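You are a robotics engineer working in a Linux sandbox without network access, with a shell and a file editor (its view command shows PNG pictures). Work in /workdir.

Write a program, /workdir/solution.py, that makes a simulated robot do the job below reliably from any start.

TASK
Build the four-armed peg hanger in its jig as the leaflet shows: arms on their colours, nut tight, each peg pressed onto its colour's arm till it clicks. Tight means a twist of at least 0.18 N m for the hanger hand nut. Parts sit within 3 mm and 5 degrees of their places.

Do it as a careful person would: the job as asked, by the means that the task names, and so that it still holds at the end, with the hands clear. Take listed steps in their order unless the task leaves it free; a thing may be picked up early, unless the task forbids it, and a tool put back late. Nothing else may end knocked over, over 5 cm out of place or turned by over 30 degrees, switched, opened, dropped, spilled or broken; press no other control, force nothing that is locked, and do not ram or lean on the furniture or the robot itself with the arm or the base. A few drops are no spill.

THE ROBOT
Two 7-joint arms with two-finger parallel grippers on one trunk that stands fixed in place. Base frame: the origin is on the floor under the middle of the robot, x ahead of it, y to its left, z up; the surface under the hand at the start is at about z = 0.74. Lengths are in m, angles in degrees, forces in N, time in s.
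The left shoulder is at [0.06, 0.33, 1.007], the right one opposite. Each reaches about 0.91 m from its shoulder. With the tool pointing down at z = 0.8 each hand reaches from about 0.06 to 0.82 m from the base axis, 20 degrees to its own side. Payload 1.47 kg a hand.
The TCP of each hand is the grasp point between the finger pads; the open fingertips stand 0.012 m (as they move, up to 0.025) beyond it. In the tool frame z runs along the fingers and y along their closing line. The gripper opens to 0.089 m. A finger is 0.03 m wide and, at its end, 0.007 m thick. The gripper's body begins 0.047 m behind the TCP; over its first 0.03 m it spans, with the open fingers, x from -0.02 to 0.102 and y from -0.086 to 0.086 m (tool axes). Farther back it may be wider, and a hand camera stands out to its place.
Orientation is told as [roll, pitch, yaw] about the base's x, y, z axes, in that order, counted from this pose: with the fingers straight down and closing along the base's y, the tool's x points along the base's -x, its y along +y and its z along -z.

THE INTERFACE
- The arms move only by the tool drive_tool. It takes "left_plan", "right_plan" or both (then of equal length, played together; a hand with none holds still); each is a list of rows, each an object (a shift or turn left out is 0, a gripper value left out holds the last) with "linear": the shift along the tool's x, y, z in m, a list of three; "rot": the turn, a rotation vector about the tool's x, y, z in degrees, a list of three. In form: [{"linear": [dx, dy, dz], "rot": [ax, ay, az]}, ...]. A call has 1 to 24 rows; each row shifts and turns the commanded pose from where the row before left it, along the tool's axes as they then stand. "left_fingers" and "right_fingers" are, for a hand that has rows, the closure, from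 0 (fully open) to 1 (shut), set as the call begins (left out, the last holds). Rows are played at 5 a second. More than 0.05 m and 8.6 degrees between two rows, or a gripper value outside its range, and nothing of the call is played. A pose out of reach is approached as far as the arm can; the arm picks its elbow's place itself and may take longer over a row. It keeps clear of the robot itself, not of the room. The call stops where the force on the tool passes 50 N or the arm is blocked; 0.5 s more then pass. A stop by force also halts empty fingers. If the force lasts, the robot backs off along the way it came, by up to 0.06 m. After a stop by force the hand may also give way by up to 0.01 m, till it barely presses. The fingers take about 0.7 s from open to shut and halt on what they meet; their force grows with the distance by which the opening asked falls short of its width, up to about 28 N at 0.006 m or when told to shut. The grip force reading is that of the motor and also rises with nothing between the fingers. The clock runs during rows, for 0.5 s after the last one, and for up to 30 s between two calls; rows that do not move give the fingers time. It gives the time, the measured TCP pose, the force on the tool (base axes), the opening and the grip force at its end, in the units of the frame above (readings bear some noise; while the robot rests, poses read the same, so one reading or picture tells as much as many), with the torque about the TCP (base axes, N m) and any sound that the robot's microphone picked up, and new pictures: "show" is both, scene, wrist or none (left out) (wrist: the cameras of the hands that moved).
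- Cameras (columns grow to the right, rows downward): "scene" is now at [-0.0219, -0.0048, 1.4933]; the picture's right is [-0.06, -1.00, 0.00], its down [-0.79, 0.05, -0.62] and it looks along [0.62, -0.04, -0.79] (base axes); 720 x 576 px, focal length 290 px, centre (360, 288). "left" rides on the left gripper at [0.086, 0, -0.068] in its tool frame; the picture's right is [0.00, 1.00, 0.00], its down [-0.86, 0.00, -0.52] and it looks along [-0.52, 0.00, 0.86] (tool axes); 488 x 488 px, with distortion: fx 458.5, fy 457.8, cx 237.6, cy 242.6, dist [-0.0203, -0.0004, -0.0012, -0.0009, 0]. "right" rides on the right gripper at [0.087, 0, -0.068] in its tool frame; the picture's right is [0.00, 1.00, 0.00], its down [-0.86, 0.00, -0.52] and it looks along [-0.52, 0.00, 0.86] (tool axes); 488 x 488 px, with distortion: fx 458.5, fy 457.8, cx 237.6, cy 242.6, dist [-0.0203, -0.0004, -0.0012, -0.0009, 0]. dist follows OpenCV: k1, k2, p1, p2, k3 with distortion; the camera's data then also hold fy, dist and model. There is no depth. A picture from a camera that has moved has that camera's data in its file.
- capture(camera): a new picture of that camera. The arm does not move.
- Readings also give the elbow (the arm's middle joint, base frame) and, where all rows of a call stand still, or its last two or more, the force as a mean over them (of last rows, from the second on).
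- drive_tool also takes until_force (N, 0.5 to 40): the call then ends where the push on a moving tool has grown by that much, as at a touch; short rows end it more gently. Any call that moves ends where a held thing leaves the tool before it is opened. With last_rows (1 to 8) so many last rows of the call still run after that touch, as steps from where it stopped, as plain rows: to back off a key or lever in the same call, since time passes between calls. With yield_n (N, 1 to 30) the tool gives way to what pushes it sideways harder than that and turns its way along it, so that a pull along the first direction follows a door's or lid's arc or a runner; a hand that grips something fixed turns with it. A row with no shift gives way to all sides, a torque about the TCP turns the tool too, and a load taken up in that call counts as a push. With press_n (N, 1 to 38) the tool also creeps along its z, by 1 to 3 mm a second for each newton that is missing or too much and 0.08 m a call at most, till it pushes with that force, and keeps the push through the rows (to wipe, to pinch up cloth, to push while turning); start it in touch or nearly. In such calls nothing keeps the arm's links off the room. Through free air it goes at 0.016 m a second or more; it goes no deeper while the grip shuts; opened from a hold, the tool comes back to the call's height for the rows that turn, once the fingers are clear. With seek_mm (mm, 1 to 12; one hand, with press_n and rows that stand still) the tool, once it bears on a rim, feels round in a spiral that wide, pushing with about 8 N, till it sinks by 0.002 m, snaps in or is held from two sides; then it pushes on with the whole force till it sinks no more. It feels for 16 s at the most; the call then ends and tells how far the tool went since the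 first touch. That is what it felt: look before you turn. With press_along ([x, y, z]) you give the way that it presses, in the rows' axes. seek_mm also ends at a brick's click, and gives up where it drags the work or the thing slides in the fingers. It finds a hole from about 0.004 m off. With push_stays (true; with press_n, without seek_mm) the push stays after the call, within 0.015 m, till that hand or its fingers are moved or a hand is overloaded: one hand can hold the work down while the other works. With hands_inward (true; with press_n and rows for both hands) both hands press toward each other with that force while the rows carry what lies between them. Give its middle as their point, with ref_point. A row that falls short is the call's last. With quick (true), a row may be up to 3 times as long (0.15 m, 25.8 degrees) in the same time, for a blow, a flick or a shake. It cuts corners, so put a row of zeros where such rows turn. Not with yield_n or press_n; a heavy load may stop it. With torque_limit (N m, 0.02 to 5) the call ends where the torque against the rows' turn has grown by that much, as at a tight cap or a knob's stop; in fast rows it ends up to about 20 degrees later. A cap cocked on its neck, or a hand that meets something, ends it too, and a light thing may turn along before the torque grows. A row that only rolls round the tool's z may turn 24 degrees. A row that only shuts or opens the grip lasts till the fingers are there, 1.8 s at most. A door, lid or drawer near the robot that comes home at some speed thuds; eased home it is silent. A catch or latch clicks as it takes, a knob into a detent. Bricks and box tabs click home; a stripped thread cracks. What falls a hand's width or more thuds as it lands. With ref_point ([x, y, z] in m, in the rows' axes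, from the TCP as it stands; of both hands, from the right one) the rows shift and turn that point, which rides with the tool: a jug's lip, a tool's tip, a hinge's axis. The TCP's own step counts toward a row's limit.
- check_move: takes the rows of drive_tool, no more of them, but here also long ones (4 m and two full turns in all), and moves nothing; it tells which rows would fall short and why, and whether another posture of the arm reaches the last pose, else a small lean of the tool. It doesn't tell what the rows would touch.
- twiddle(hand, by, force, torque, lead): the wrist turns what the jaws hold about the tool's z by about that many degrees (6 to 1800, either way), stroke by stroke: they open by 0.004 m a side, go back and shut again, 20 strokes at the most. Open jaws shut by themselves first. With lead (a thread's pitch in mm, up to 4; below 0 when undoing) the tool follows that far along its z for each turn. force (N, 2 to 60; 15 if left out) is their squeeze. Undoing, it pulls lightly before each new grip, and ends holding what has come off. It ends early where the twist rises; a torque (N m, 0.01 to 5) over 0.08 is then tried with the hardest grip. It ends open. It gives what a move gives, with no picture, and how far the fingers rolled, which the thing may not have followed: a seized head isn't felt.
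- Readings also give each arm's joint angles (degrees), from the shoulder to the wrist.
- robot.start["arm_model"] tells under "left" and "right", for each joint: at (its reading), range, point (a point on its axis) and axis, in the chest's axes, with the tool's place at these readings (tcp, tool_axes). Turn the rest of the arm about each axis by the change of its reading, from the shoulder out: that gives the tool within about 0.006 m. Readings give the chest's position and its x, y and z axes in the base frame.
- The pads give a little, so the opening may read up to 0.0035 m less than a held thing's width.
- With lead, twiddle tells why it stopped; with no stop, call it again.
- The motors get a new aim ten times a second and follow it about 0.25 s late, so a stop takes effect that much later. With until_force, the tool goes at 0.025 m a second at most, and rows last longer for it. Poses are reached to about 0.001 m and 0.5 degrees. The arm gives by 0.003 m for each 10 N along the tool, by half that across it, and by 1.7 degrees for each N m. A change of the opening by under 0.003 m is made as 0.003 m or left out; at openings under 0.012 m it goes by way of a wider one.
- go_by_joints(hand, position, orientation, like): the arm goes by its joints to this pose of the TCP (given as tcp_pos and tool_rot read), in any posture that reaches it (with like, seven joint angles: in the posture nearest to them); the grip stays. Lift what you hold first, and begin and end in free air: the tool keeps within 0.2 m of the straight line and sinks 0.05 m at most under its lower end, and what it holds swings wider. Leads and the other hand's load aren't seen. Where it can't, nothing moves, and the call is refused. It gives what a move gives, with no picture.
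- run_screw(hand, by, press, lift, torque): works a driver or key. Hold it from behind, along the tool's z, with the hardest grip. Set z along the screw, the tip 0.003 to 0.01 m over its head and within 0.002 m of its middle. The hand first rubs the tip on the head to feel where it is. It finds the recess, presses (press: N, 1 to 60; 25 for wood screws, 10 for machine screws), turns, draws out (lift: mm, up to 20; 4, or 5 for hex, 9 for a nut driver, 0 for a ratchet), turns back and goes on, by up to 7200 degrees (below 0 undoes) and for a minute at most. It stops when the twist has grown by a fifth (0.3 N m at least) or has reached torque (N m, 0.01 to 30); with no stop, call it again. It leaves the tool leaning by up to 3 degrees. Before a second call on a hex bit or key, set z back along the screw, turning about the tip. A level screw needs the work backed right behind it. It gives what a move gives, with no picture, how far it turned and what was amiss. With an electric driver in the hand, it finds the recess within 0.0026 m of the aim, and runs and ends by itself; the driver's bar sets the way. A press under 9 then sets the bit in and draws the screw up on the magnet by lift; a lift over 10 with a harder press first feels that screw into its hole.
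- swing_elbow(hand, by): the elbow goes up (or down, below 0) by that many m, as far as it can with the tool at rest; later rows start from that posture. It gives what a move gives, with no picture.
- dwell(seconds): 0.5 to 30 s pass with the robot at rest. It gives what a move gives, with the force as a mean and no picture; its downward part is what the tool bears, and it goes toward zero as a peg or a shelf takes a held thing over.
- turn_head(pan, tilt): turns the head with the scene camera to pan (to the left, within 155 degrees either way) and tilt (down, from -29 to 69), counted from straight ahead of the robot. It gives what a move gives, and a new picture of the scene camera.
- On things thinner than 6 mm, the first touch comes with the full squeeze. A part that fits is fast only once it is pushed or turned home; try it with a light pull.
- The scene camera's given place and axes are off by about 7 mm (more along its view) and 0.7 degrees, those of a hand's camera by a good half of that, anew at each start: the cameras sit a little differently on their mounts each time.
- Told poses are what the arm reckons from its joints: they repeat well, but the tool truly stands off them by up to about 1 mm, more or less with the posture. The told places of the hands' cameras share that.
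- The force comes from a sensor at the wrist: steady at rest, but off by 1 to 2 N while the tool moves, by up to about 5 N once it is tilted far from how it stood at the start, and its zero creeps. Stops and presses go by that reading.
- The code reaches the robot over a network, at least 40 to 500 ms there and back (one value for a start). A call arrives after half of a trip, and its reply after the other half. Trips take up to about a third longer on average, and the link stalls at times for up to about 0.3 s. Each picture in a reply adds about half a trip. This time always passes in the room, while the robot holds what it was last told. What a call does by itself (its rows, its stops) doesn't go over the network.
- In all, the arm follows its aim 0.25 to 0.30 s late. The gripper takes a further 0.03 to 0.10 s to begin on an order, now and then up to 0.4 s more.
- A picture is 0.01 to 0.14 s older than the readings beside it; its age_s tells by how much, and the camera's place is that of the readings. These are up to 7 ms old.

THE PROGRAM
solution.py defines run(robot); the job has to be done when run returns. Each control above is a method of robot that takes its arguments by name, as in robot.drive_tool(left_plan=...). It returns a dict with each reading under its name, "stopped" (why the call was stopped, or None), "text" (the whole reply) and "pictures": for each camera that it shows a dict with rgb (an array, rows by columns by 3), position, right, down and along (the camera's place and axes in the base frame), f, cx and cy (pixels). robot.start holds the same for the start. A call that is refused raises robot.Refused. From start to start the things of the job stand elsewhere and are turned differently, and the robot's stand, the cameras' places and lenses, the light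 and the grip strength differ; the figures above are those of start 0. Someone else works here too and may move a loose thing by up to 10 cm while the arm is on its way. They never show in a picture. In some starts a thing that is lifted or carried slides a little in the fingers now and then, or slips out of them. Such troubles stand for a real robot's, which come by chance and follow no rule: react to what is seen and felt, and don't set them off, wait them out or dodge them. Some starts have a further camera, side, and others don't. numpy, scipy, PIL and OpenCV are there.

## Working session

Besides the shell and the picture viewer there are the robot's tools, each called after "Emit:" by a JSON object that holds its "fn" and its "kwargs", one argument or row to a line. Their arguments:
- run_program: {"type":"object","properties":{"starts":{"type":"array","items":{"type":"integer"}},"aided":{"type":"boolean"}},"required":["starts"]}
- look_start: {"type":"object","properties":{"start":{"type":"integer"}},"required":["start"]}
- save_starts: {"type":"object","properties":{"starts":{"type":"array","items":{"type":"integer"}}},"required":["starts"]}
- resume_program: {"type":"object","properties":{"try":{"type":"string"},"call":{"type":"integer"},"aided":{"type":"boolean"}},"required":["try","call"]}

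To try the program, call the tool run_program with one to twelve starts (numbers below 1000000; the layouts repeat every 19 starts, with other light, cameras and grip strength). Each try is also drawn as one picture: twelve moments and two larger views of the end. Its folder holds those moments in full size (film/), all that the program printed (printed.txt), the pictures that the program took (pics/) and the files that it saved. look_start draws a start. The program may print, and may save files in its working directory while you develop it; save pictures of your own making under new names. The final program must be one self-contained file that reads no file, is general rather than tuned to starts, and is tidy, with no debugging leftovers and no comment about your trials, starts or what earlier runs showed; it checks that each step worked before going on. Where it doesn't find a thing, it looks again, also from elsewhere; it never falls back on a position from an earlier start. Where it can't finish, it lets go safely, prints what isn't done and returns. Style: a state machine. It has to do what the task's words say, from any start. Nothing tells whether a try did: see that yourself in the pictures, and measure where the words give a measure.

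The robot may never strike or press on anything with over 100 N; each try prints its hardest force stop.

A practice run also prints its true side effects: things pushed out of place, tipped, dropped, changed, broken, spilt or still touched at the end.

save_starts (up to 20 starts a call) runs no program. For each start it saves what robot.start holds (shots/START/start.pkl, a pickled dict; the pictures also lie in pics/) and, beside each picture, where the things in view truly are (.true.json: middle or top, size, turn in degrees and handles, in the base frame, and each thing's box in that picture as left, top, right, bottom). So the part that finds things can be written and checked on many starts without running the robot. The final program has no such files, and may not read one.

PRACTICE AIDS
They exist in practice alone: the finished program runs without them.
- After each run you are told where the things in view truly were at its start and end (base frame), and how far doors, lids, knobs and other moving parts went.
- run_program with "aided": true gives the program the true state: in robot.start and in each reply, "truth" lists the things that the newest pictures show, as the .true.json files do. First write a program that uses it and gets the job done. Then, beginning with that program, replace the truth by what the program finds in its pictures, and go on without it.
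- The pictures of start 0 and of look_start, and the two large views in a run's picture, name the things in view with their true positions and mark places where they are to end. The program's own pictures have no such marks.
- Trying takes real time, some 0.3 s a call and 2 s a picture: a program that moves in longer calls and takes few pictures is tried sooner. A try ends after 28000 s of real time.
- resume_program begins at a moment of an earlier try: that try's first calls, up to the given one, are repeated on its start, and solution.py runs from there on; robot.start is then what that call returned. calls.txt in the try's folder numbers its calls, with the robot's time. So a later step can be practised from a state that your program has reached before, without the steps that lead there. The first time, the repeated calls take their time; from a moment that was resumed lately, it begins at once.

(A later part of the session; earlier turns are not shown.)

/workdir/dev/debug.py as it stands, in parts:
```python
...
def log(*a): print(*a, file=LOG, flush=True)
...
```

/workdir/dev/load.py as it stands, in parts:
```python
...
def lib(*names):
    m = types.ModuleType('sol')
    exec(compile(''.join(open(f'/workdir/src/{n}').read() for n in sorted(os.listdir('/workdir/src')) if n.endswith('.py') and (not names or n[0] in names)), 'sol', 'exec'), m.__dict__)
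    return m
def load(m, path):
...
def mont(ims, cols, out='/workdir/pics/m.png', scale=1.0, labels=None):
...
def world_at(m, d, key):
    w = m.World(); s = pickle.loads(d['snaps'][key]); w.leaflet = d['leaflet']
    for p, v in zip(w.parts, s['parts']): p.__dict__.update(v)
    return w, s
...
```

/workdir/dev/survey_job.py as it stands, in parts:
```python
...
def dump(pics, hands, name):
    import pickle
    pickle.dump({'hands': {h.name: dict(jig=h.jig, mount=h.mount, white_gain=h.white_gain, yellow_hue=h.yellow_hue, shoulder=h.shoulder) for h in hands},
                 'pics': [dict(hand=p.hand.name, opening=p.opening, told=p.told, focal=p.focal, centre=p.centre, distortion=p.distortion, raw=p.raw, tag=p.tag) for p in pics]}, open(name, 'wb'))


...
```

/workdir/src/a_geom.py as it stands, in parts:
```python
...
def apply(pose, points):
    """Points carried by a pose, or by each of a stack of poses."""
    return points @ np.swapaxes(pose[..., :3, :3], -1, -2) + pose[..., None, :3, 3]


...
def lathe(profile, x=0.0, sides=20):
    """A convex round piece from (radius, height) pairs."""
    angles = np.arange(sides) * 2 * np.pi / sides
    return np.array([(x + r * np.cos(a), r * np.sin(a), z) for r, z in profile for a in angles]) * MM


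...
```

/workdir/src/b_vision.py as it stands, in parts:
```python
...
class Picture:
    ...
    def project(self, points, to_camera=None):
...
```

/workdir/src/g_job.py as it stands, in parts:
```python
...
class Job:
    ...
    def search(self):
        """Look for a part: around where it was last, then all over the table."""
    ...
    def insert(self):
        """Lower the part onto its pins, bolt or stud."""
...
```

Emit:
{"fn": "run_program", "kwargs": {
  "starts": [20,21,22,26,28,29,33,37]
}}

```text
start 20: the program ran to its end; ended at 1240 s after 675 calls; force stops 0; side effects: none; picture: runs/009_start20/film.png
truly, at the start (base frame, m): pink hanger arm middle [0.6, -0.339, 0.762], turned 159.0 degrees; yellow hanger arm middle [0.571, 0.1, 0.762], turned 0.0 degrees; blue hanger arm middle [0.632, 0.169, 0.762], turned 177.0 degrees; green hanger arm middle [0.393, -0.069, 0.762], turned 117.0 degrees; hanger clamp plate middle [0.667, 0.272, 0.759], turned -74.0 degrees; hanger hand nut middle [0.559, -0.444, 0.762], turned 108.0 degrees; pink hanger peg middle [0.449, -0.323, 0.782], turned 0.0 degrees; pink hanger peg middle [0.449, 0.105, 0.782], turned 0.0 degrees; pink hanger peg middle [0.391, -0.381, 0.782], turned 0.0 degrees; yellow hanger peg middle [0.391, 0.163, 0.782], turned 0.0 degrees; yellow hanger peg middle [0.391, -0.265, 0.782], turned 0.0 degrees; yellow hanger peg middle [0.449, 0.221, 0.782], turned 0.0 degrees; blue hanger peg middle [0.449, 0.163, 0.782], turned 0.0 degrees; blue hanger peg middle [0.391, 0.221, 0.782], turned 0.0 degrees; blue hanger peg middle [0.449, -0.265, 0.782], turned 0.0 degrees; green hanger peg middle [0.391, -0.323, 0.782], turned 0.0 degrees
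truly, at the end (base frame, m): pink hanger arm middle [0.571, -0.138, 0.847], turned -45.0 degrees; yellow hanger arm middle [0.572, -0.014, 0.847], turned 44.0 degrees; blue hanger arm middle [0.447, -0.011, 0.847], turned 134.0 degrees; green hanger arm middle [0.444, -0.136, 0.847], turned -137.0 degrees; hanger clamp plate middle [0.508, -0.075, 0.856], turned -146.0 degrees; hanger hand nut middle [0.508, -0.075, 0.871], turned 130.0 degrees; pink hanger peg middle [0.618, -0.184, 0.877], turned -45.0 degrees; pink hanger peg middle [0.561, -0.128, 0.877], turned -44.0 degrees; pink hanger peg middle [0.589, -0.156, 0.877], turned -45.0 degrees; yellow hanger peg middle [0.591, 0.004, 0.877], turned 44.0 degrees; yellow hanger peg middle [0.562, -0.024, 0.877], turned -135.0 degrees; yellow hanger peg middle [0.62, 0.031, 0.877], turned 44.0 degrees; blue hanger peg middle [0.402, 0.036, 0.878], turned -45.0 degrees; blue hanger peg middle [0.43, 0.007, 0.879], turned -46.0 degrees; blue hanger peg middle [0.542, -0.409, 0.782], turned -150.0 degrees; green hanger peg middle [0.388, -0.32, 0.782], turned 0.0 degrees
white clamp plate: it left the fingers
orange nut: it left the fingers
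blue peg: it does not click
blue peg: the left hand did not get where it was sent: None
blue peg: it does not click
blue peg: it does not click
blue peg: it does not click
blue peg: it does not click
blue peg: it does not click
blue peg: it does not click
blue peg: it does not click
blue peg: it does not click
blue peg: it does not click
Not fitted: blue peg, green peg, green peg, green peg

start 21: the program ran to its end; ended at 1007 s after 539 calls; force stops 0; side effects: none; picture: runs/009_start21/film.png
truly, at the start (base frame, m): pink hanger arm middle [0.521, -0.265, 0.762], turned 0.0 degrees; yellow hanger arm middle [0.521, 0.15, 0.762], turned 0.0 degrees; blue hanger arm middle [0.521, 0.205, 0.762], turned 0.0 degrees; green hanger arm middle [0.482, -0.138, 0.762], turned -160.0 degrees; hanger clamp plate middle [0.46, 0.357, 0.759], turned 21.0 degrees; hanger hand nut middle [0.445, -0.407, 0.762], turned 72.0 degrees; pink hanger peg middle [0.399, -0.273, 0.782], turned 0.0 degrees; pink hanger peg middle [0.399, 0.155, 0.782], turned 0.0 degrees; pink hanger peg middle [0.341, -0.331, 0.782], turned 0.0 degrees; yellow hanger peg middle [0.341, 0.213, 0.782], turned 0.0 degrees; yellow hanger peg middle [0.341, -0.215, 0.782], turned 0.0 degrees; yellow hanger peg middle [0.399, 0.271, 0.782], turned 0.0 degrees; blue hanger peg middle [0.399, 0.213, 0.782], turned 0.0 degrees; blue hanger peg middle [0.341, 0.271, 0.782], turned 0.0 degrees; blue hanger peg middle [0.399, -0.215, 0.782], turned 0.0 degrees; green hanger peg middle [0.341, -0.273, 0.782], turned 0.0 degrees
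truly, at the end (base frame, m): pink hanger arm middle [0.525, -0.091, 0.847], turned -44.0 degrees; yellow hanger arm middle [0.526, 0.032, 0.847], turned 43.0 degrees; blue hanger arm middle [0.401, 0.035, 0.847], turned 133.0 degrees; green hanger arm middle [0.399, -0.091, 0.847], turned -136.0 degrees; hanger clamp plate middle [0.462, -0.029, 0.856], turned 61.0 degrees; hanger hand nut middle [0.461, -0.029, 0.871], turned 172.0 degrees; pink hanger peg middle [0.572, -0.137, 0.877], turned -45.0 degrees; pink hanger peg middle [0.515, -0.081, 0.877], turned -44.0 degrees; pink hanger peg middle [0.543, -0.109, 0.877], turned -44.0 degrees; yellow hanger peg middle [0.544, 0.049, 0.877], turned 44.0 degrees; yellow hanger peg middle [0.515, 0.022, 0.877], turned -135.0 degrees; yellow hanger peg middle [0.573, 0.077, 0.877], turned 44.0 degrees; blue hanger peg middle [0.356, 0.083, 0.877], turned -47.0 degrees; blue hanger peg middle [0.383, 0.054, 0.877], turned -47.0 degrees; blue hanger peg middle [0.411, 0.025, 0.877], turned -46.0 degrees; green hanger peg middle [0.381, -0.108, 0.877], turned 45.0 degrees
The hanger is built.

start 22: the program ran to its end; ended at 559 s after 355 calls; force stops 0; side effects: none; picture: runs/009_start22/film.png
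truly, at the start (base frame, m): pink hanger arm middle [0.571, -0.265, 0.762], turned 0.0 degrees; yellow hanger arm middle [0.571, 0.15, 0.762], turned 0.0 degrees; blue hanger arm middle [0.671, 0.027, 0.759], turned -102.0 degrees; green hanger arm middle [0.5, -0.147, 0.762], turned -167.0 degrees; hanger clamp plate middle [0.635, 0.348, 0.761], turned 30.0 degrees; hanger hand nut middle [0.351, -0.402, 0.756], turned 27.0 degrees; pink hanger peg middle [0.449, -0.273, 0.782], turned 0.0 degrees; pink hanger peg middle [0.449, 0.155, 0.782], turned 0.0 degrees; pink hanger peg middle [0.391, -0.331, 0.782], turned 0.0 degrees; yellow hanger peg middle [0.391, 0.213, 0.782], turned 0.0 degrees; yellow hanger peg middle [0.391, -0.215, 0.782], turned 0.0 degrees; yellow hanger peg middle [0.449, 0.271, 0.782], turned 0.0 degrees; blue hanger peg middle [0.449, 0.213, 0.782], turned 0.0 degrees; blue hanger peg middle [0.391, 0.271, 0.782], turned 0.0 degrees; blue hanger peg middle [0.449, -0.215, 0.782], turned 0.0 degrees; green hanger peg middle [0.391, -0.273, 0.782], turned 0.0 degrees
truly, at the end (base frame, m): pink hanger arm middle [0.574, -0.092, 0.847], turned -45.0 degrees; yellow hanger arm middle [0.574, 0.032, 0.847], turned 45.0 degrees; blue hanger arm middle [0.448, 0.032, 0.847], turned 135.0 degrees; green hanger arm middle [0.449, -0.092, 0.847], turned -135.0 degrees; hanger clamp plate middle [0.511, -0.031, 0.856], turned -91.0 degrees; hanger hand nut middle [0.351, -0.401, 0.756], turned 27.0 degrees; pink hanger peg middle [0.449, -0.273, 0.782], turned 0.0 degrees; pink hanger peg middle [0.449, 0.155, 0.782], turned 0.0 degrees; pink hanger peg middle [0.391, -0.331, 0.782], turned 0.0 degrees; yellow hanger peg middle [0.391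, 0.213, 0.782], turned 0.0 degrees; yellow hanger peg middle [0.391, -0.215, 0.782], turned 0.0 degrees; yellow hanger peg middle [0.449, 0.271, 0.782], turned 0.0 degrees; blue hanger peg middle [0.449, 0.213, 0.782], turned 0.0 degrees; blue hanger peg middle [0.391, 0.271, 0.782], turned 0.0 degrees; blue hanger peg middle [0.449, -0.215, 0.782], turned 0.0 degrees; green hanger peg middle [0.391, -0.273, 0.782], turned 0.0 degrees
orange nut: no grasp reaches it
orange nut: no grasp reaches it
orange nut: no grasp reaches it
orange nut: no grasp reaches it
orange nut: no grasp reaches it
orange nut: no grasp reaches it
orange nut: no grasp reaches it
orange nut: no grasp reaches it
orange nut: no grasp reaches it
orange nut: no grasp reaches it
Not fitted: orange nut, pink peg, pink peg, pink peg, yellow peg, yellow peg, yellow peg, blue peg, blue peg, blue peg, green peg, green peg, green peg

start 26: the program ran to its end; ended at 564 s after 327 calls; force stops 0; side effects: none; picture: runs/009_start26/film.png
truly, at the start (base frame, m): pink hanger arm middle [0.485, -0.304, 0.762], turned 65.0 degrees; yellow hanger arm middle [0.471, 0.15, 0.762], turned 0.0 degrees; blue hanger arm middle [0.555, 0.22, 0.762], turned -5.0 degrees; green hanger arm middle [0.591, -0.084, 0.747], turned -90.0 degrees; hanger clamp plate middle [0.446, 0.311, 0.761], turned 149.0 degrees; hanger hand nut middle [0.382, -0.403, 0.762], turned 97.0 degrees; pink hanger peg middle [0.349, -0.273, 0.782], turned 0.0 degrees; pink hanger peg middle [0.349, 0.155, 0.782], turned 0.0 degrees; pink hanger peg middle [0.291, -0.331, 0.782], turned 0.0 degrees; yellow hanger peg middle [0.291, 0.213, 0.782], turned 0.0 degrees; yellow hanger peg middle [0.291,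 -0.215, 0.782], turned 0.0 degrees; yellow hanger peg middle [0.349, 0.271, 0.782], turned 0.0 degrees; blue hanger peg middle [0.349, 0.213, 0.782], turned 0.0 degrees; blue hanger peg middle [0.291, 0.271, 0.782], turned 0.0 degrees; blue hanger peg middle [0.349, -0.215, 0.782], turned 0.0 degrees; green hanger peg middle [0.291, -0.273, 0.782], turned 0.0 degrees
truly, at the end (base frame, m): pink hanger arm middle [0.474, -0.093, 0.847], turned -45.0 degrees; yellow hanger arm middle [0.475, 0.033, 0.847], turned 45.0 degrees; blue hanger arm middle [0.349, 0.033, 0.847], turned 135.0 degrees; green hanger arm middle [0.591, -0.084, 0.747], turned -90.0 degrees; hanger clamp plate middle [0.446, 0.311, 0.761], turned 149.0 degrees; hanger hand nut middle [0.382, -0.403, 0.762], turned 97.0 degrees; pink hanger peg middle [0.349, -0.273, 0.782], turned 0.0 degrees; pink hanger peg middle [0.349, 0.155, 0.782], turned 0.0 degrees; pink hanger peg middle [0.291, -0.331, 0.782], turned 0.0 degrees; yellow hanger peg middle [0.291, 0.213, 0.782], turned 0.0 degrees; yellow hanger peg middle [0.291, -0.215, 0.782], turned 0.0 degrees; yellow hanger peg middle [0.349, 0.271, 0.782], turned 0.0 degrees; blue hanger peg middle [0.349, 0.213, 0.782], turned 0.0 degrees; blue hanger peg middle [0.291, 0.271, 0.782], turned 0.0 degrees; blue hanger peg middle [0.349, -0.215, 0.782], turned 0.0 degrees; green hanger peg middle [0.291, -0.273, 0.782], turned 0.0 degrees
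blue arm: it does not go down
blue arm: it does not go down
green arm: no grasp reaches it
green arm: no grasp reaches it
green arm: no grasp reaches it
green arm: no grasp reaches it
green arm: the fingers met something on the way to it
green arm: no grasp reaches it
green arm: no grasp reaches it
green arm: no grasp reaches it
green arm: no grasp reaches it
green arm: no grasp reaches it
Not fitted: green arm, white clamp plate, orange nut, pink peg, pink peg, pink peg, yellow peg, yellow peg, yellow peg, blue peg, blue peg, blue peg, green peg, green peg, green peg

start 28: the program ran to its end; ended at 245 s after 156 calls; force stops 0; side effects: hanger arm yellow is still touched; picture: runs/009_start28/film.png
truly, at the start (base frame, m): pink hanger arm middle [0.521, -0.265, 0.762], turned 0.0 degrees; yellow hanger arm middle [0.622, 0.057, 0.757], turned -98.0 degrees; blue hanger arm middle [0.521, 0.205, 0.762], turned 0.0 degrees; green hanger arm middle [0.475, -0.172, 0.762], turned 170.0 degrees; hanger clamp plate middle [0.525, 0.363, 0.758], turned -103.0 degrees; hanger hand nut middle [0.364, -0.431, 0.748], turned 8.0 degrees; pink hanger peg middle [0.399, -0.273, 0.782], turned 0.0 degrees; pink hanger peg middle [0.399, 0.155, 0.782], turned 0.0 degrees; pink hanger peg middle [0.341, -0.331, 0.782], turned 0.0 degrees; yellow hanger peg middle [0.341, 0.213, 0.782], turned 0.0 degrees; yellow hanger peg middle [0.341, -0.215, 0.782], turned 0.0 degrees; yellow hanger peg middle [0.399, 0.271, 0.782], turned 0.0 degrees; blue hanger peg middle [0.399, 0.213, 0.782], turned 0.0 degrees; blue hanger peg middle [0.341, 0.271, 0.782], turned 0.0 degrees; blue hanger peg middle [0.399, -0.215, 0.782], turned 0.0 degrees; green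 hanger peg middle [0.341, -0.273, 0.782], turned 0.0 degrees
truly, at the end (base frame, m): pink hanger arm middle [0.521, -0.265, 0.762], turned 0.0 degrees; yellow hanger arm middle [0.416, 0.388, 1.05], turned -179.0 degrees; blue hanger arm middle [0.399, 0.031, 0.847], turned 135.0 degrees; green hanger arm middle [0.398, -0.094, 0.847], turned -135.0 degrees; hanger clamp plate middle [0.525, 0.363, 0.758], turned -103.0 degrees; hanger hand nut middle [0.364, -0.431, 0.748], turned 8.0 degrees; pink hanger peg middle [0.399, -0.273, 0.782], turned 0.0 degrees; pink hanger peg middle [0.399, 0.155, 0.782], turned 0.0 degrees; pink hanger peg middle [0.341, -0.331, 0.782], turned 0.0 degrees; yellow hanger peg middle [0.341, 0.213, 0.782], turned 0.0 degrees; yellow hanger peg middle [0.341, -0.215, 0.782], turned 0.0 degrees; yellow hanger peg middle [0.399, 0.271, 0.782], turned 0.0 degrees; blue hanger peg middle [0.399, 0.213, 0.782], turned 0.0 degrees; blue hanger peg middle [0.341, 0.271, 0.782], turned 0.0 degrees; blue hanger peg middle [0.399, -0.215, 0.782], turned 0.0 degrees; green hanger peg middle [0.341, -0.273, 0.782], turned 0.0 degrees
yellow arm: there is no place to lay it down
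yellow arm: there is no place to lay it down
yellow arm: there is no place to lay it down
yellow arm: there is no place to lay it down
yellow arm: there is no place to lay it down
yellow arm: there is no place to lay it down
Not fitted: yellow arm, pink arm, white clamp plate, orange nut, pink peg, pink peg, pink peg, yellow peg, yellow peg, yellow peg, blue peg, blue peg, blue peg, green peg, green peg, green peg

start 29: the program ran to its end; ended at 470 s after 268 calls; force stops 0; side effects: none; picture: runs/009_start29/film.png
truly, at the start (base frame, m): pink hanger arm middle [0.671, -0.265, 0.762], turned 0.0 degrees; yellow hanger arm middle [0.793, 0.006, 0.747], turned 93.0 degrees; blue hanger arm middle [0.671, 0.205, 0.762], turned 0.0 degrees; green hanger arm middle [0.625, -0.163, 0.762], turned 57.0 degrees; hanger clamp plate middle [0.745, 0.299, 0.761], turned -62.0 degrees; hanger hand nut middle [0.737, -0.37, 0.762], turned 83.0 degrees; pink hanger peg middle [0.549, -0.273, 0.782], turned 0.0 degrees; pink hanger peg middle [0.549, 0.155, 0.782], turned 0.0 degrees; pink hanger peg middle [0.491, -0.331, 0.782], turned 0.0 degrees; yellow hanger peg middle [0.491, 0.213, 0.782], turned 0.0 degrees; yellow hanger peg middle [0.491, -0.215, 0.782], turned 0.0 degrees; yellow hanger peg middle [0.549, 0.271, 0.782], turned 0.0 degrees; blue hanger peg middle [0.549, 0.213, 0.782], turned 0.0 degrees; blue hanger peg middle [0.491, 0.271, 0.782], turned 0.0 degrees; blue hanger peg middle [0.549, -0.215, 0.782], turned 0.0 degrees; green hanger peg middle [0.491, -0.273, 0.782], turned 0.0 degrees
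truly, at the end (base frame, m): yellow hanger arm middle [0.793, 0.006, 0.747], turned 93.0 degrees; green hanger arm middle [0.55, -0.093, 0.847], turned -135.0 degrees; hanger clamp plate middle [0.745, 0.299, 0.761], turned -62.0 degrees; pink hanger peg middle [0.549, 0.155, 0.782], turned 0.0 degrees; yellow hanger peg middle [0.491, -0.215, 0.782], turned 0.0 degrees; yellow hanger peg middle [0.549, 0.271, 0.782], turned 0.0 degrees; blue hanger peg middle [0.549, 0.213, 0.782], turned 0.0 degrees; blue hanger peg middle [0.491, 0.271, 0.782], turned 0.0 degrees; green hanger peg middle [0.491, 0.155, 0.782], turned 0.0 degrees
yellow arm: no grasp reaches it
yellow arm: no grasp reaches it
yellow arm: no grasp reaches it
yellow arm: no grasp reaches it
yellow arm: no grasp reaches it
yellow arm: no grasp reaches it
yellow arm: no grasp reaches it
yellow arm: no grasp reaches it
yellow arm: no grasp reaches it
yellow arm: no grasp reaches it
Not fitted: yellow arm, white clamp plate, orange nut, pink peg, pink peg, pink peg, yellow peg, yellow peg, yellow peg, blue peg, blue peg, blue peg, green peg, green peg, green peg

start 33: the program ran to its end; ended at 1046 s after 576 calls; force stops 0; side effects: none; picture: runs/009_start33/film.png
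truly, at the start (base frame, m): pink hanger arm middle [0.692, -0.326, 0.762], turned -178.0 degrees; yellow hanger arm middle [0.621, 0.1, 0.762], turned 0.0 degrees; blue hanger arm middle [0.621, 0.155, 0.762], turned 0.0 degrees; green hanger arm middle [0.621, -0.26, 0.762], turned 0.0 degrees; hanger clamp plate middle [0.635, 0.313, 0.758], turned 168.0 degrees; hanger hand nut middle [0.521, -0.473, 0.755], turned 67.0 degrees; pink hanger peg middle [0.499, -0.323, 0.782], turned 0.0 degrees; pink hanger peg middle [0.499, 0.105, 0.782], turned 0.0 degrees; pink hanger peg middle [0.441, -0.381, 0.782], turned 0.0 degrees; yellow hanger peg middle [0.441, 0.163, 0.782], turned 0.0 degrees; yellow hanger peg middle [0.441, -0.265, 0.782], turned 0.0 degrees; yellow hanger peg middle [0.499, 0.221, 0.782], turned 0.0 degrees; blue hanger peg middle [0.499, 0.163, 0.782], turned 0.0 degrees; blue hanger peg middle [0.441, 0.221, 0.782], turned 0.0 degrees; blue hanger peg middle [0.499, -0.265, 0.782], turned 0.0 degrees; green hanger peg middle [0.441, -0.323, 0.782], turned 0.0 degrees
truly, at the end (base frame, m): pink hanger arm middle [0.626, -0.141, 0.847], turned -44.0 degrees; yellow hanger arm middle [0.626, -0.018, 0.847], turned 43.0 degrees; blue hanger arm middle [0.501, -0.015, 0.847], turned 133.0 degrees; green hanger arm middle [0.499, -0.141, 0.847], turned -135.0 degrees; hanger clamp plate middle [0.562, -0.079, 0.856], turned 26.0 degrees; hanger hand nut middle [0.562, -0.079, 0.871], turned -106.0 degrees; pink hanger peg middle [0.673, -0.187, 0.877], turned -44.0 degrees; pink hanger peg middle [0.615, -0.131, 0.877], turned -43.0 degrees; pink hanger peg middle [0.644, -0.159, 0.877], turned -45.0 degrees; yellow hanger peg middle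 [0.616, -0.028, 0.877], turned 44.0 degrees; yellow hanger peg middle [0.674, 0.027, 0.877], turned 43.0 degrees; yellow hanger peg middle [0.645, 0.0, 0.877], turned 44.0 degrees; blue hanger peg middle [0.456, 0.032, 0.877], turned -46.0 degrees; blue hanger peg middle [0.484, 0.003, 0.877], turned -46.0 degrees; blue hanger peg middle [0.511, -0.026, 0.877], turned -45.0 degrees; green hanger peg middle [0.482, -0.158, 0.877], turned 44.0 degrees
The hanger is built.

start 37: the program ran to its end; ended at 1252 s after 615 calls; force stops 0; side effects: none; picture: runs/009_start37/film.png
truly, at the start (base frame, m): pink hanger arm middle [0.767, -0.292, 0.762], turned 166.0 degrees; yellow hanger arm middle [0.771, 0.153, 0.762], turned -166.0 degrees; blue hanger arm middle [0.721, 0.205, 0.762], turned 0.0 degrees; green hanger arm middle [0.741, -0.178, 0.762], turned -164.0 degrees; hanger clamp plate middle [0.546, 0.348, 0.761], turned -100.0 degrees; hanger hand nut middle [0.579, -0.401, 0.762], turned 67.0 degrees; pink hanger peg middle [0.599, -0.273, 0.782], turned 0.0 degrees; pink hanger peg middle [0.599, 0.155, 0.782], turned 0.0 degrees; pink hanger peg middle [0.541, -0.331, 0.782], turned 0.0 degrees; yellow hanger peg middle [0.541, 0.213, 0.782], turned 0.0 degrees; yellow hanger peg middle [0.541, -0.215, 0.782], turned 0.0 degrees; yellow hanger peg middle [0.599, 0.271, 0.782], turned 0.0 degrees; blue hanger peg middle [0.599, 0.213, 0.782], turned 0.0 degrees; blue hanger peg middle [0.541, 0.271, 0.782], turned 0.0 degrees; blue hanger peg middle [0.599, -0.215, 0.782], turned 0.0 degrees; green hanger peg middle [0.541, -0.273, 0.782], turned 0.0 degrees
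truly, at the end (base frame, m): pink hanger arm middle [0.728, -0.089, 0.847], turned -41.0 degrees; yellow hanger arm middle [0.725, 0.034, 0.847], turned 45.0 degrees; blue hanger arm middle [0.601, 0.036, 0.847], turned 132.0 degrees; green hanger arm middle [0.599, -0.091, 0.847], turned -136.0 degrees; hanger clamp plate middle [0.662, -0.029, 0.856], turned 145.0 degrees; hanger hand nut middle [0.662, -0.029, 0.871], turned -162.0 degrees; pink hanger peg middle [0.777, -0.132, 0.877], turned 138.0 degrees; pink hanger peg middle [0.717, -0.079, 0.877], turned -42.0 degrees; pink hanger peg middle [0.747, -0.106, 0.877], turned 139.0 degrees; yellow hanger peg middle [0.751, 0.267, 0.782], turned -120.0 degrees; yellow hanger peg middle [0.542, -0.215, 0.782], turned 0.0 degrees; yellow hanger peg middle [0.6, 0.271, 0.782], turned 0.0 degrees; blue hanger peg middle [0.6, 0.213, 0.782], turned 0.0 degrees; blue hanger peg middle [0.542, 0.271, 0.782], turned 0.0 degrees; blue hanger peg middle [0.6, -0.215, 0.782], turned 0.0 degrees; green hanger peg middle [0.542, -0.273, 0.782], turned 0.0 degrees
yellow arm: the fingers met something on the way to it
pink peg: it does not click
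pink peg: it does not click
pink peg: it does not click
yellow peg: it does not click
yellow peg: it does not click
yellow peg: it does not click
yellow peg: it does not click
yellow peg: it does not click
yellow peg: it does not click
yellow peg: it does not click
yellow peg: it does not click
yellow peg: it does not click
Not fitted: yellow peg, yellow peg, yellow peg, blue peg, blue peg, blue peg, green peg, green peg, green peg
```

```bash
cd /workdir; cat > dev/pegs.py <<'E'
import sys,re
for r in sys.argv[1:]:
    L=open(f'runs/{r}/log.txt').read().splitlines(); print(r)
    for i,l in enumerate(L):
        if l.startswith('STATE press_home'):
            j=i+1
            while j<len(L) and not L[j].startswith('STATE'): j+=1
            k=i
            while not L[k].startswith('STATE insert'): k-=1
            g=re.search(r'grasp (\w)\w+ \[(.*?)\]',L[k-1]); gv=[float(x) for x in g[2].split()]
            mk=re.search(r'sup (\S+) n (\d+).*step \[(.*?)\]',L[k-2]); st=[float(x) for x in mk[3].split()]
            out=f'{l.split()[2]} {l.split()[3][:2]} {g[1]} g({gv[0]:.0f},{gv[2]:.1f},p{gv[4]:.0f}) mk{mk[1]}({st[0]:.1f},{st[1]:.1f},{st[5]:.1f}) sh{L[i+1].split()[1]}'
            p0=eval(re.search(r'(\[[^\]]*\]) F',L[i-1])[1])
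            for q in L[i+2:j]:
                m=re.search(r'_force=(\d+) (\[.*?\]) F (\[.*?\])(.*)',q)
                if m:
                    p=eval(m[2]); out+=f' | {m[1]}N d({(p[0]-p0[0])*1e3:.1f},{(p[1]-p0[1])*1e3:.1f},{(p[2]-p0[2])*1e3:.1f})'+('' if 'TOUCH' in m[4] else ' nostop'+m[3])+(' SNAP' if 'heard' in m[4] else '')
                if 'let go' in q: out+=' h'+q.split()[3]
            print(out)
E
python3 dev/pegs.py 009_start21 009_start20 009_start37
```

```text
009_start21
#267 pi r g(0,56.0,p-0) mk1.00(-1.1,0.4,0.2) sh4.26 | 30N d(1.2,0.3,-5.3) SNAP h-1.03
#287 pi r g(3,55.7,p12) mk0.90(0.2,1.3,1.1) sh5.04 | 30N d(0.8,0.0,-7.2) SNAP h-2.13
#306 pi l g(-0,55.1,p-0) mk0.95(-0.0,1.4,1.5) sh4.72 | 30N d(0.5,-0.8,-6.3) SNAP h-1.58
#330 ye l g(-0,55.8,p0) mk0.75(-0.9,-1.2,-0.9) sh6.12 | 30N d(0.8,-0.1,-7.0) SNAP h-0.88
#351 ye l g(0,55.6,p0) mk0.83(0.5,-1.1,-0.6) sh5.45 | 30N d(0.3,-0.3,-6.7) SNAP h-1.25
#374 ye l g(-3,53.8,p23) mk1.00(-0.0,-0.6,-1.8) sh4.62 | 30N d(0.5,0.5,-5.1) SNAP h-0.46
#397 bl l g(0,55.8,p-0) mk0.99(0.3,-1.5,-1.5) sh3.81 | 30N d(0.4,-0.4,-4.9) SNAP h-1.09
#419 bl l g(3,55.3,p12) mk0.99(-0.0,-1.2,-1.7) sh4.84 | 30N d(0.6,-0.6,-5.4) SNAP h-0.55
#443 bl r g(1,55.6,p-0) mk1.00(-0.1,-1.9,-1.9) sh5.29 | 30N d(0.9,0.2,-6.3) SNAP h-1.01
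#467 gr r g(0,55.4,p0) mk1.00(-0.0,-0.6,-0.8) sh4.45 | 30N d(1.1,0.5,-5.5) SNAP h-1.05
#489 gr r g(3,55.5,p12) mk1.00(-0.0,-1.2,-0.3) sh5.53 | 30N d(1.4,0.9,-7.0) SNAP h-1.46
#513 gr r g(-6,54.5,p24) mk1.00(-0.0,-1.2,-0.2) sh5.23 | 30N d(0.8,0.1,-6.1) SNAP h-0.87
009_start20
#344 pi r g(0,55.3,p-0) mk1.00(1.6,0.1,0.6) sh8.34 | 30N d(0.5,1.2,-5.5) SNAP h2.84
#365 pi r g(-0,56.1,p-0) mk0.94(0.7,0.2,1.0) sh5.55 | 30N d(0.7,0.2,-3.9) | 40N d(2.0,1.0,-8.0) nostop[-14.2, -5.4, 37.3] SNAP h-2.15
#391 pi r g(1,56.3,p-0) mk1.00(-0.0,0.4,1.1) sh5.78 | 30N d(0.4,0.2,-0.2) | 40N d(2.8,1.0,-7.5) nostop[-9.0, -4.1, 34.2] SNAP h-1.62
#416 ye l g(0,56.1,p0) mk1.00(-0.4,0.2,0.3) sh4.35 | 30N d(0.6,-0.9,-5.8) SNAP h-1.45
#441 ye l g(-0,55.6,p-0) mk0.95(-0.5,-0.2,-0.3) sh4.49 | 30N d(0.5,-0.7,-5.7) SNAP h-1.21
#463 ye l g(-6,54.4,p24) mk0.00(0.0,0.0,-0.0) sh5.5 | 30N d(0.5,-0.1,-6.0) SNAP h-0.49
#483 bl l g(1,56.2,p0) mk1.00(0.5,-2.3,-0.8) sh5.09 | 30N d(2.8,-2.6,-5.1) | 40N d(6.8,-7.0,-10.9) SNAP h-5.81
#503 bl l g(-0,58.5,p-0) mk1.00(-0.1,-2.0,-1.5) sh5.54 | 30N d(2.5,-2.5,-5.0) | 40N d(6.5,-7.3,-10.4) nostop[-7.2, 5.2, 36.6] | 4N d(5.1,-4.7,-1.0) nostop[5.0, -5.3, -6.0]
#516 bl l g(-0,58.5,p-0) mk0.51(-0.0,-0.4,-0.6) sh6.54 | 30N d(0.9,-1.3,-12.1) nostop[-6.2, 4.7, 27.8] | 40N d(2.4,-1.3,-13.2) | 4N d(2.2,-2.1,-9.5)
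#530 bl l g(-0,58.5,p-0) mk0.49(-0.0,0.8,0.4) sh10.7 | 30N d(0.2,-0.4,-17.1) nostop[-4.8, 3.4, 20.3] | 40N d(1.8,-1.2,-18.5) | 4N d(2.2,-2.1,-14.4) h-5.29
#553 bl r g(0,55.6,p0) mk0.91(0.0,-0.8,0.2) sh6.0 | 30N d(1.3,0.7,-0.3) | 40N d(2.4,2.1,-0.5) | 4N d(2.3,2.5,9.3) nostop[-1.1, -0.2, 0.0]
#563 bl r g(0,55.6,p0) mk0.88(-0.0,-2.7,-0.8) sh5.78 | 30N d(0.8,0.9,-0.2) | 40N d(2.2,1.9,-1.2) | 4N d(2.2,2.2,9.5) nostop[-1.1, -0.3, -0.2]
#575 bl r g(0,55.6,p0) mk0.88(-0.1,-3.2,-0.9) sh-1.53 | 30N d(0.7,0.9,-0.1) | 40N d(0.8,1.1,-0.3) | 4N d(-0.8,0.1,9.1) nostop[-0.8, -0.1, -0.4]
#609 bl r g(0,55.5,p0) mk0.86(-0.0,-2.9,-0.7) sh5.87 | 30N d(0.4,0.4,-0.1) | 40N d(2.6,1.4,-0.6) | 4N d(2.4,1.8,9.2) nostop[-0.7, 0.0, -0.3]
#621 bl r g(0,55.5,p0) mk0.86(-0.1,-3.6,-0.8) sh5.24 | 30N d(0.7,0.9,-6.8) | 40N d(0.8,0.8,-7.3) | 4N d(-0.6,0.3,2.3) nostop[-0.9, 0.1, -0.3]
#630 bl r g(1,54.9,p1) mk0.83(0.0,-2.0,0.3) sh-1.4 | 30N d(0.7,1.0,0.0) | 40N d(1.3,0.6,-0.3) | 4N d(0.0,-0.5,9.3) nostop[-0.8, -0.1, -0.4]
#640 bl r g(1,54.6,p1) mk0.85(-0.1,-3.8,-0.9) sh-1.66 | 30N d(0.5,0.9,-0.1) | 40N d(2.6,2.3,-0.3) | 4N d(2.1,2.1,9.7) nostop[-0.9, 0.0, -0.5]
#652 bl r g(1,54.6,p1) mk0.83(-0.0,-3.3,-0.6) sh-1.4 | 30N d(0.0,0.9,0.0) | 40N d(2.0,2.9,-0.4) | 4N d(1.7,3.0,9.4) nostop[-0.6, -0.1, -0.4]
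#663 bl r g(1,54.6,p1) mk0.85(-0.0,-3.3,-0.4) sh-2.12 | 30N d(0.6,0.7,-0.1) | 40N d(2.6,1.5,-0.1) | 4N d(2.1,1.8,9.7) nostop[-0.7, -0.3, -0.3]
009_start37
#357 pi r g(6,53.2,p26) mk1.00(-0.2,0.1,1.5) sh5.34 | 30N d(1.1,1.4,-3.5) nostop[-9.3, -0.5, 26.8] | 40N d(2.3,0.9,-6.4) nostop[-8.7, 0.0, 25.9] SNAP h1.74
#383 pi r g(3,55.9,p12) mk1.00(-0.0,1.2,1.9) sh6.17 | 30N d(0.3,0.9,-0.2) | 40N d(0.5,1.4,-0.6) nostop[-9.4, -2.4, 33.8] | 4N d(-1.3,1.2,9.0) nostop[-0.5, 0.8, 0.1]
#398 pi r g(3,55.4,p14) mk1.00(-0.0,1.0,1.8) sh4.32 | 30N d(1.5,0.9,-5.6) nostop[-8.6, -1.7, 26.5] SNAP h-1.16
#419 pi r g(-3,55.7,p12) mk1.00(0.0,-0.2,1.6) sh6.48 | 30N d(0.5,0.8,-0.4) | 40N d(0.5,1.1,-0.6) nostop[-10.9, -4.3, 35.1] | 4N d(-0.6,0.5,9.0) nostop[-0.6, 0.6, -0.1]
#431 pi r g(-3,55.7,p12) mk1.00(-0.0,0.9,1.8) sh5.85 | 30N d(0.3,0.4,-0.1) | 40N d(0.6,0.9,-0.4) nostop[-11.7, -4.2, 34.7] | 4N d(-1.6,0.2,9.2) nostop[-0.7, 0.7, 0.0]
#441 pi r g(-3,55.7,p12) mk1.00(-0.0,1.0,1.6) sh4.65 | 30N d(0.2,0.5,-6.6) SNAP h-1.93
#485 ye l g(11,52.3,p35) mk0.02(-0.5,0.1,0.2) sh6.1 | 30N d(0.1,-0.8,-0.4) | 40N d(0.8,-0.4,-0.9) nostop[-10.3, 2.6, 32.1] | 4N d(0.0,0.5,8.2) nostop[-0.9, 0.6, -0.2]
#498 ye l g(11,52.2,p35) mk0.10(-0.5,-0.0,0.1) sh5.86 | 30N d(0.6,-0.5,0.0) | 40N d(1.4,-0.7,-0.5) nostop[-8.2, 2.6, 31.5] | 4N d(-0.3,0.3,8.5) nostop[-0.6, 0.4, -0.4]
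#511 ye l g(11,52.1,p35) mk0.07(-0.3,-2.4,0.9) sh5.62 | 30N d(0.7,-0.8,-0.3) | 40N d(1.3,-0.8,-0.7) nostop[-10.0, 3.0, 32.0] | 4N d(-0.2,0.4,8.6) nostop[-0.5, 0.5, 0.0]
#548 ye l g(10,53.4,p35) mk0.00(-0.1,0.0,0.0) sh6.22 | 30N d(0.3,-0.1,-0.2) | 40N d(0.9,-1.0,-0.7) nostop[-9.2, 2.9, 32.2] | 4N d(-0.5,0.3,8.5) nostop[-0.5, 0.8, 0.1]
#560 ye l g(10,53.3,p35) mk0.04(-0.6,-0.8,-0.9) sh6.03 | 30N d(1.0,-0.8,-0.2) | 40N d(1.1,-1.3,-0.4) nostop[-9.0, 3.1, 31.9] | 4N d(0.5,0.7,9.1) nostop[-0.5, 0.8, 0.2]
#569 ye l g(10,53.2,p35) mk0.20(0.7,-0.0,-0.0) sh6.07 | 30N d(1.0,-1.6,-0.3) | 40N d(1.2,-2.1,-0.6) nostop[-10.2, 3.0, 31.9] | 4N d(0.0,-0.1,8.2) nostop[-0.6, 1.0, 0.1]
#581 ye l g(10,53.1,p35) mk0.00(0.2,0.1,0.1) sh5.95 | 30N d(0.6,-0.9,-0.1) | 40N d(1.3,-1.5,-0.2) nostop[-10.2, 3.4, 32.1] | 4N d(0.1,0.7,9.3) nostop[-0.7, 0.9, 0.1]
#592 ye l g(10,53.0,p35) mk0.60(0.8,1.2,1.4) sh6.04 | 30N d(0.8,-0.9,-0.2) | 40N d(0.7,-1.1,-0.5) nostop[-9.8, 3.1, 32.3] | 4N d(-0.2,0.8,9.2) nostop[-0.6, 0.9, 0.3]
#602 ye l g(10,52.9,p35) mk0.64(1.1,1.1,1.3) sh5.98 | 30N d(0.9,-0.7,-0.2) | 40N d(1.2,-1.7,-0.5) nostop[-9.7, 3.5, 32.7] | 4N d(-0.1,-0.4,8.8) nostop[-0.6, 0.7, 0.5]
```

```bash
cd /workdir && cat > dev/t5.py <<'E'
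import sys; sys.path.insert(0,'dev')
from load import *
m=lib(); ims=[]; labs=[]
for run,step in (('009_start21',2),('009_start20',2),('009_start37',2),('009_start33',2)):
  hands,pics,d=load(m,f'runs/{run}/dump.pkl'); n=0
  for key in d['snaps']:
    if key[1]=='insert':
        w,s=world_at(m,d,key); part=w.parts[s['part']]
        if part.shape is not m.PEG: continue
        n+=1
        if n%step==0: continue
        i=max(k for k,p in enumerate(d['pics']) if p['call']<=key[0]); pic=pics[i]
        seat=s['rest']['seat']; z=2
        im=cv2.resize(pic.raw,None,fx=z,fy=z,interpolation=cv2.INTER_CUBIC)
        for u in pic.project(m.apply(seat,m.lathe([(1.3,7),(2.5,0)],sides=8))): cv2.circle(im,tuple(np.rint((u+.5)*z-.5).astype(int).tolist()),1,(255,255,255),-1)
        c=(pic.project(seat[None,:3,3])[0]*z).astype(int)
        ims.append(cv2.getRectSubPix(im,(200,440),(float(c[0]),float(c[1]-70)))); labs.append(f'{run[-2:]} #{key[0]}')
mont(ims,9,labels=labs)
E
python3 dev/t5.py
```

```text
(no output)
```

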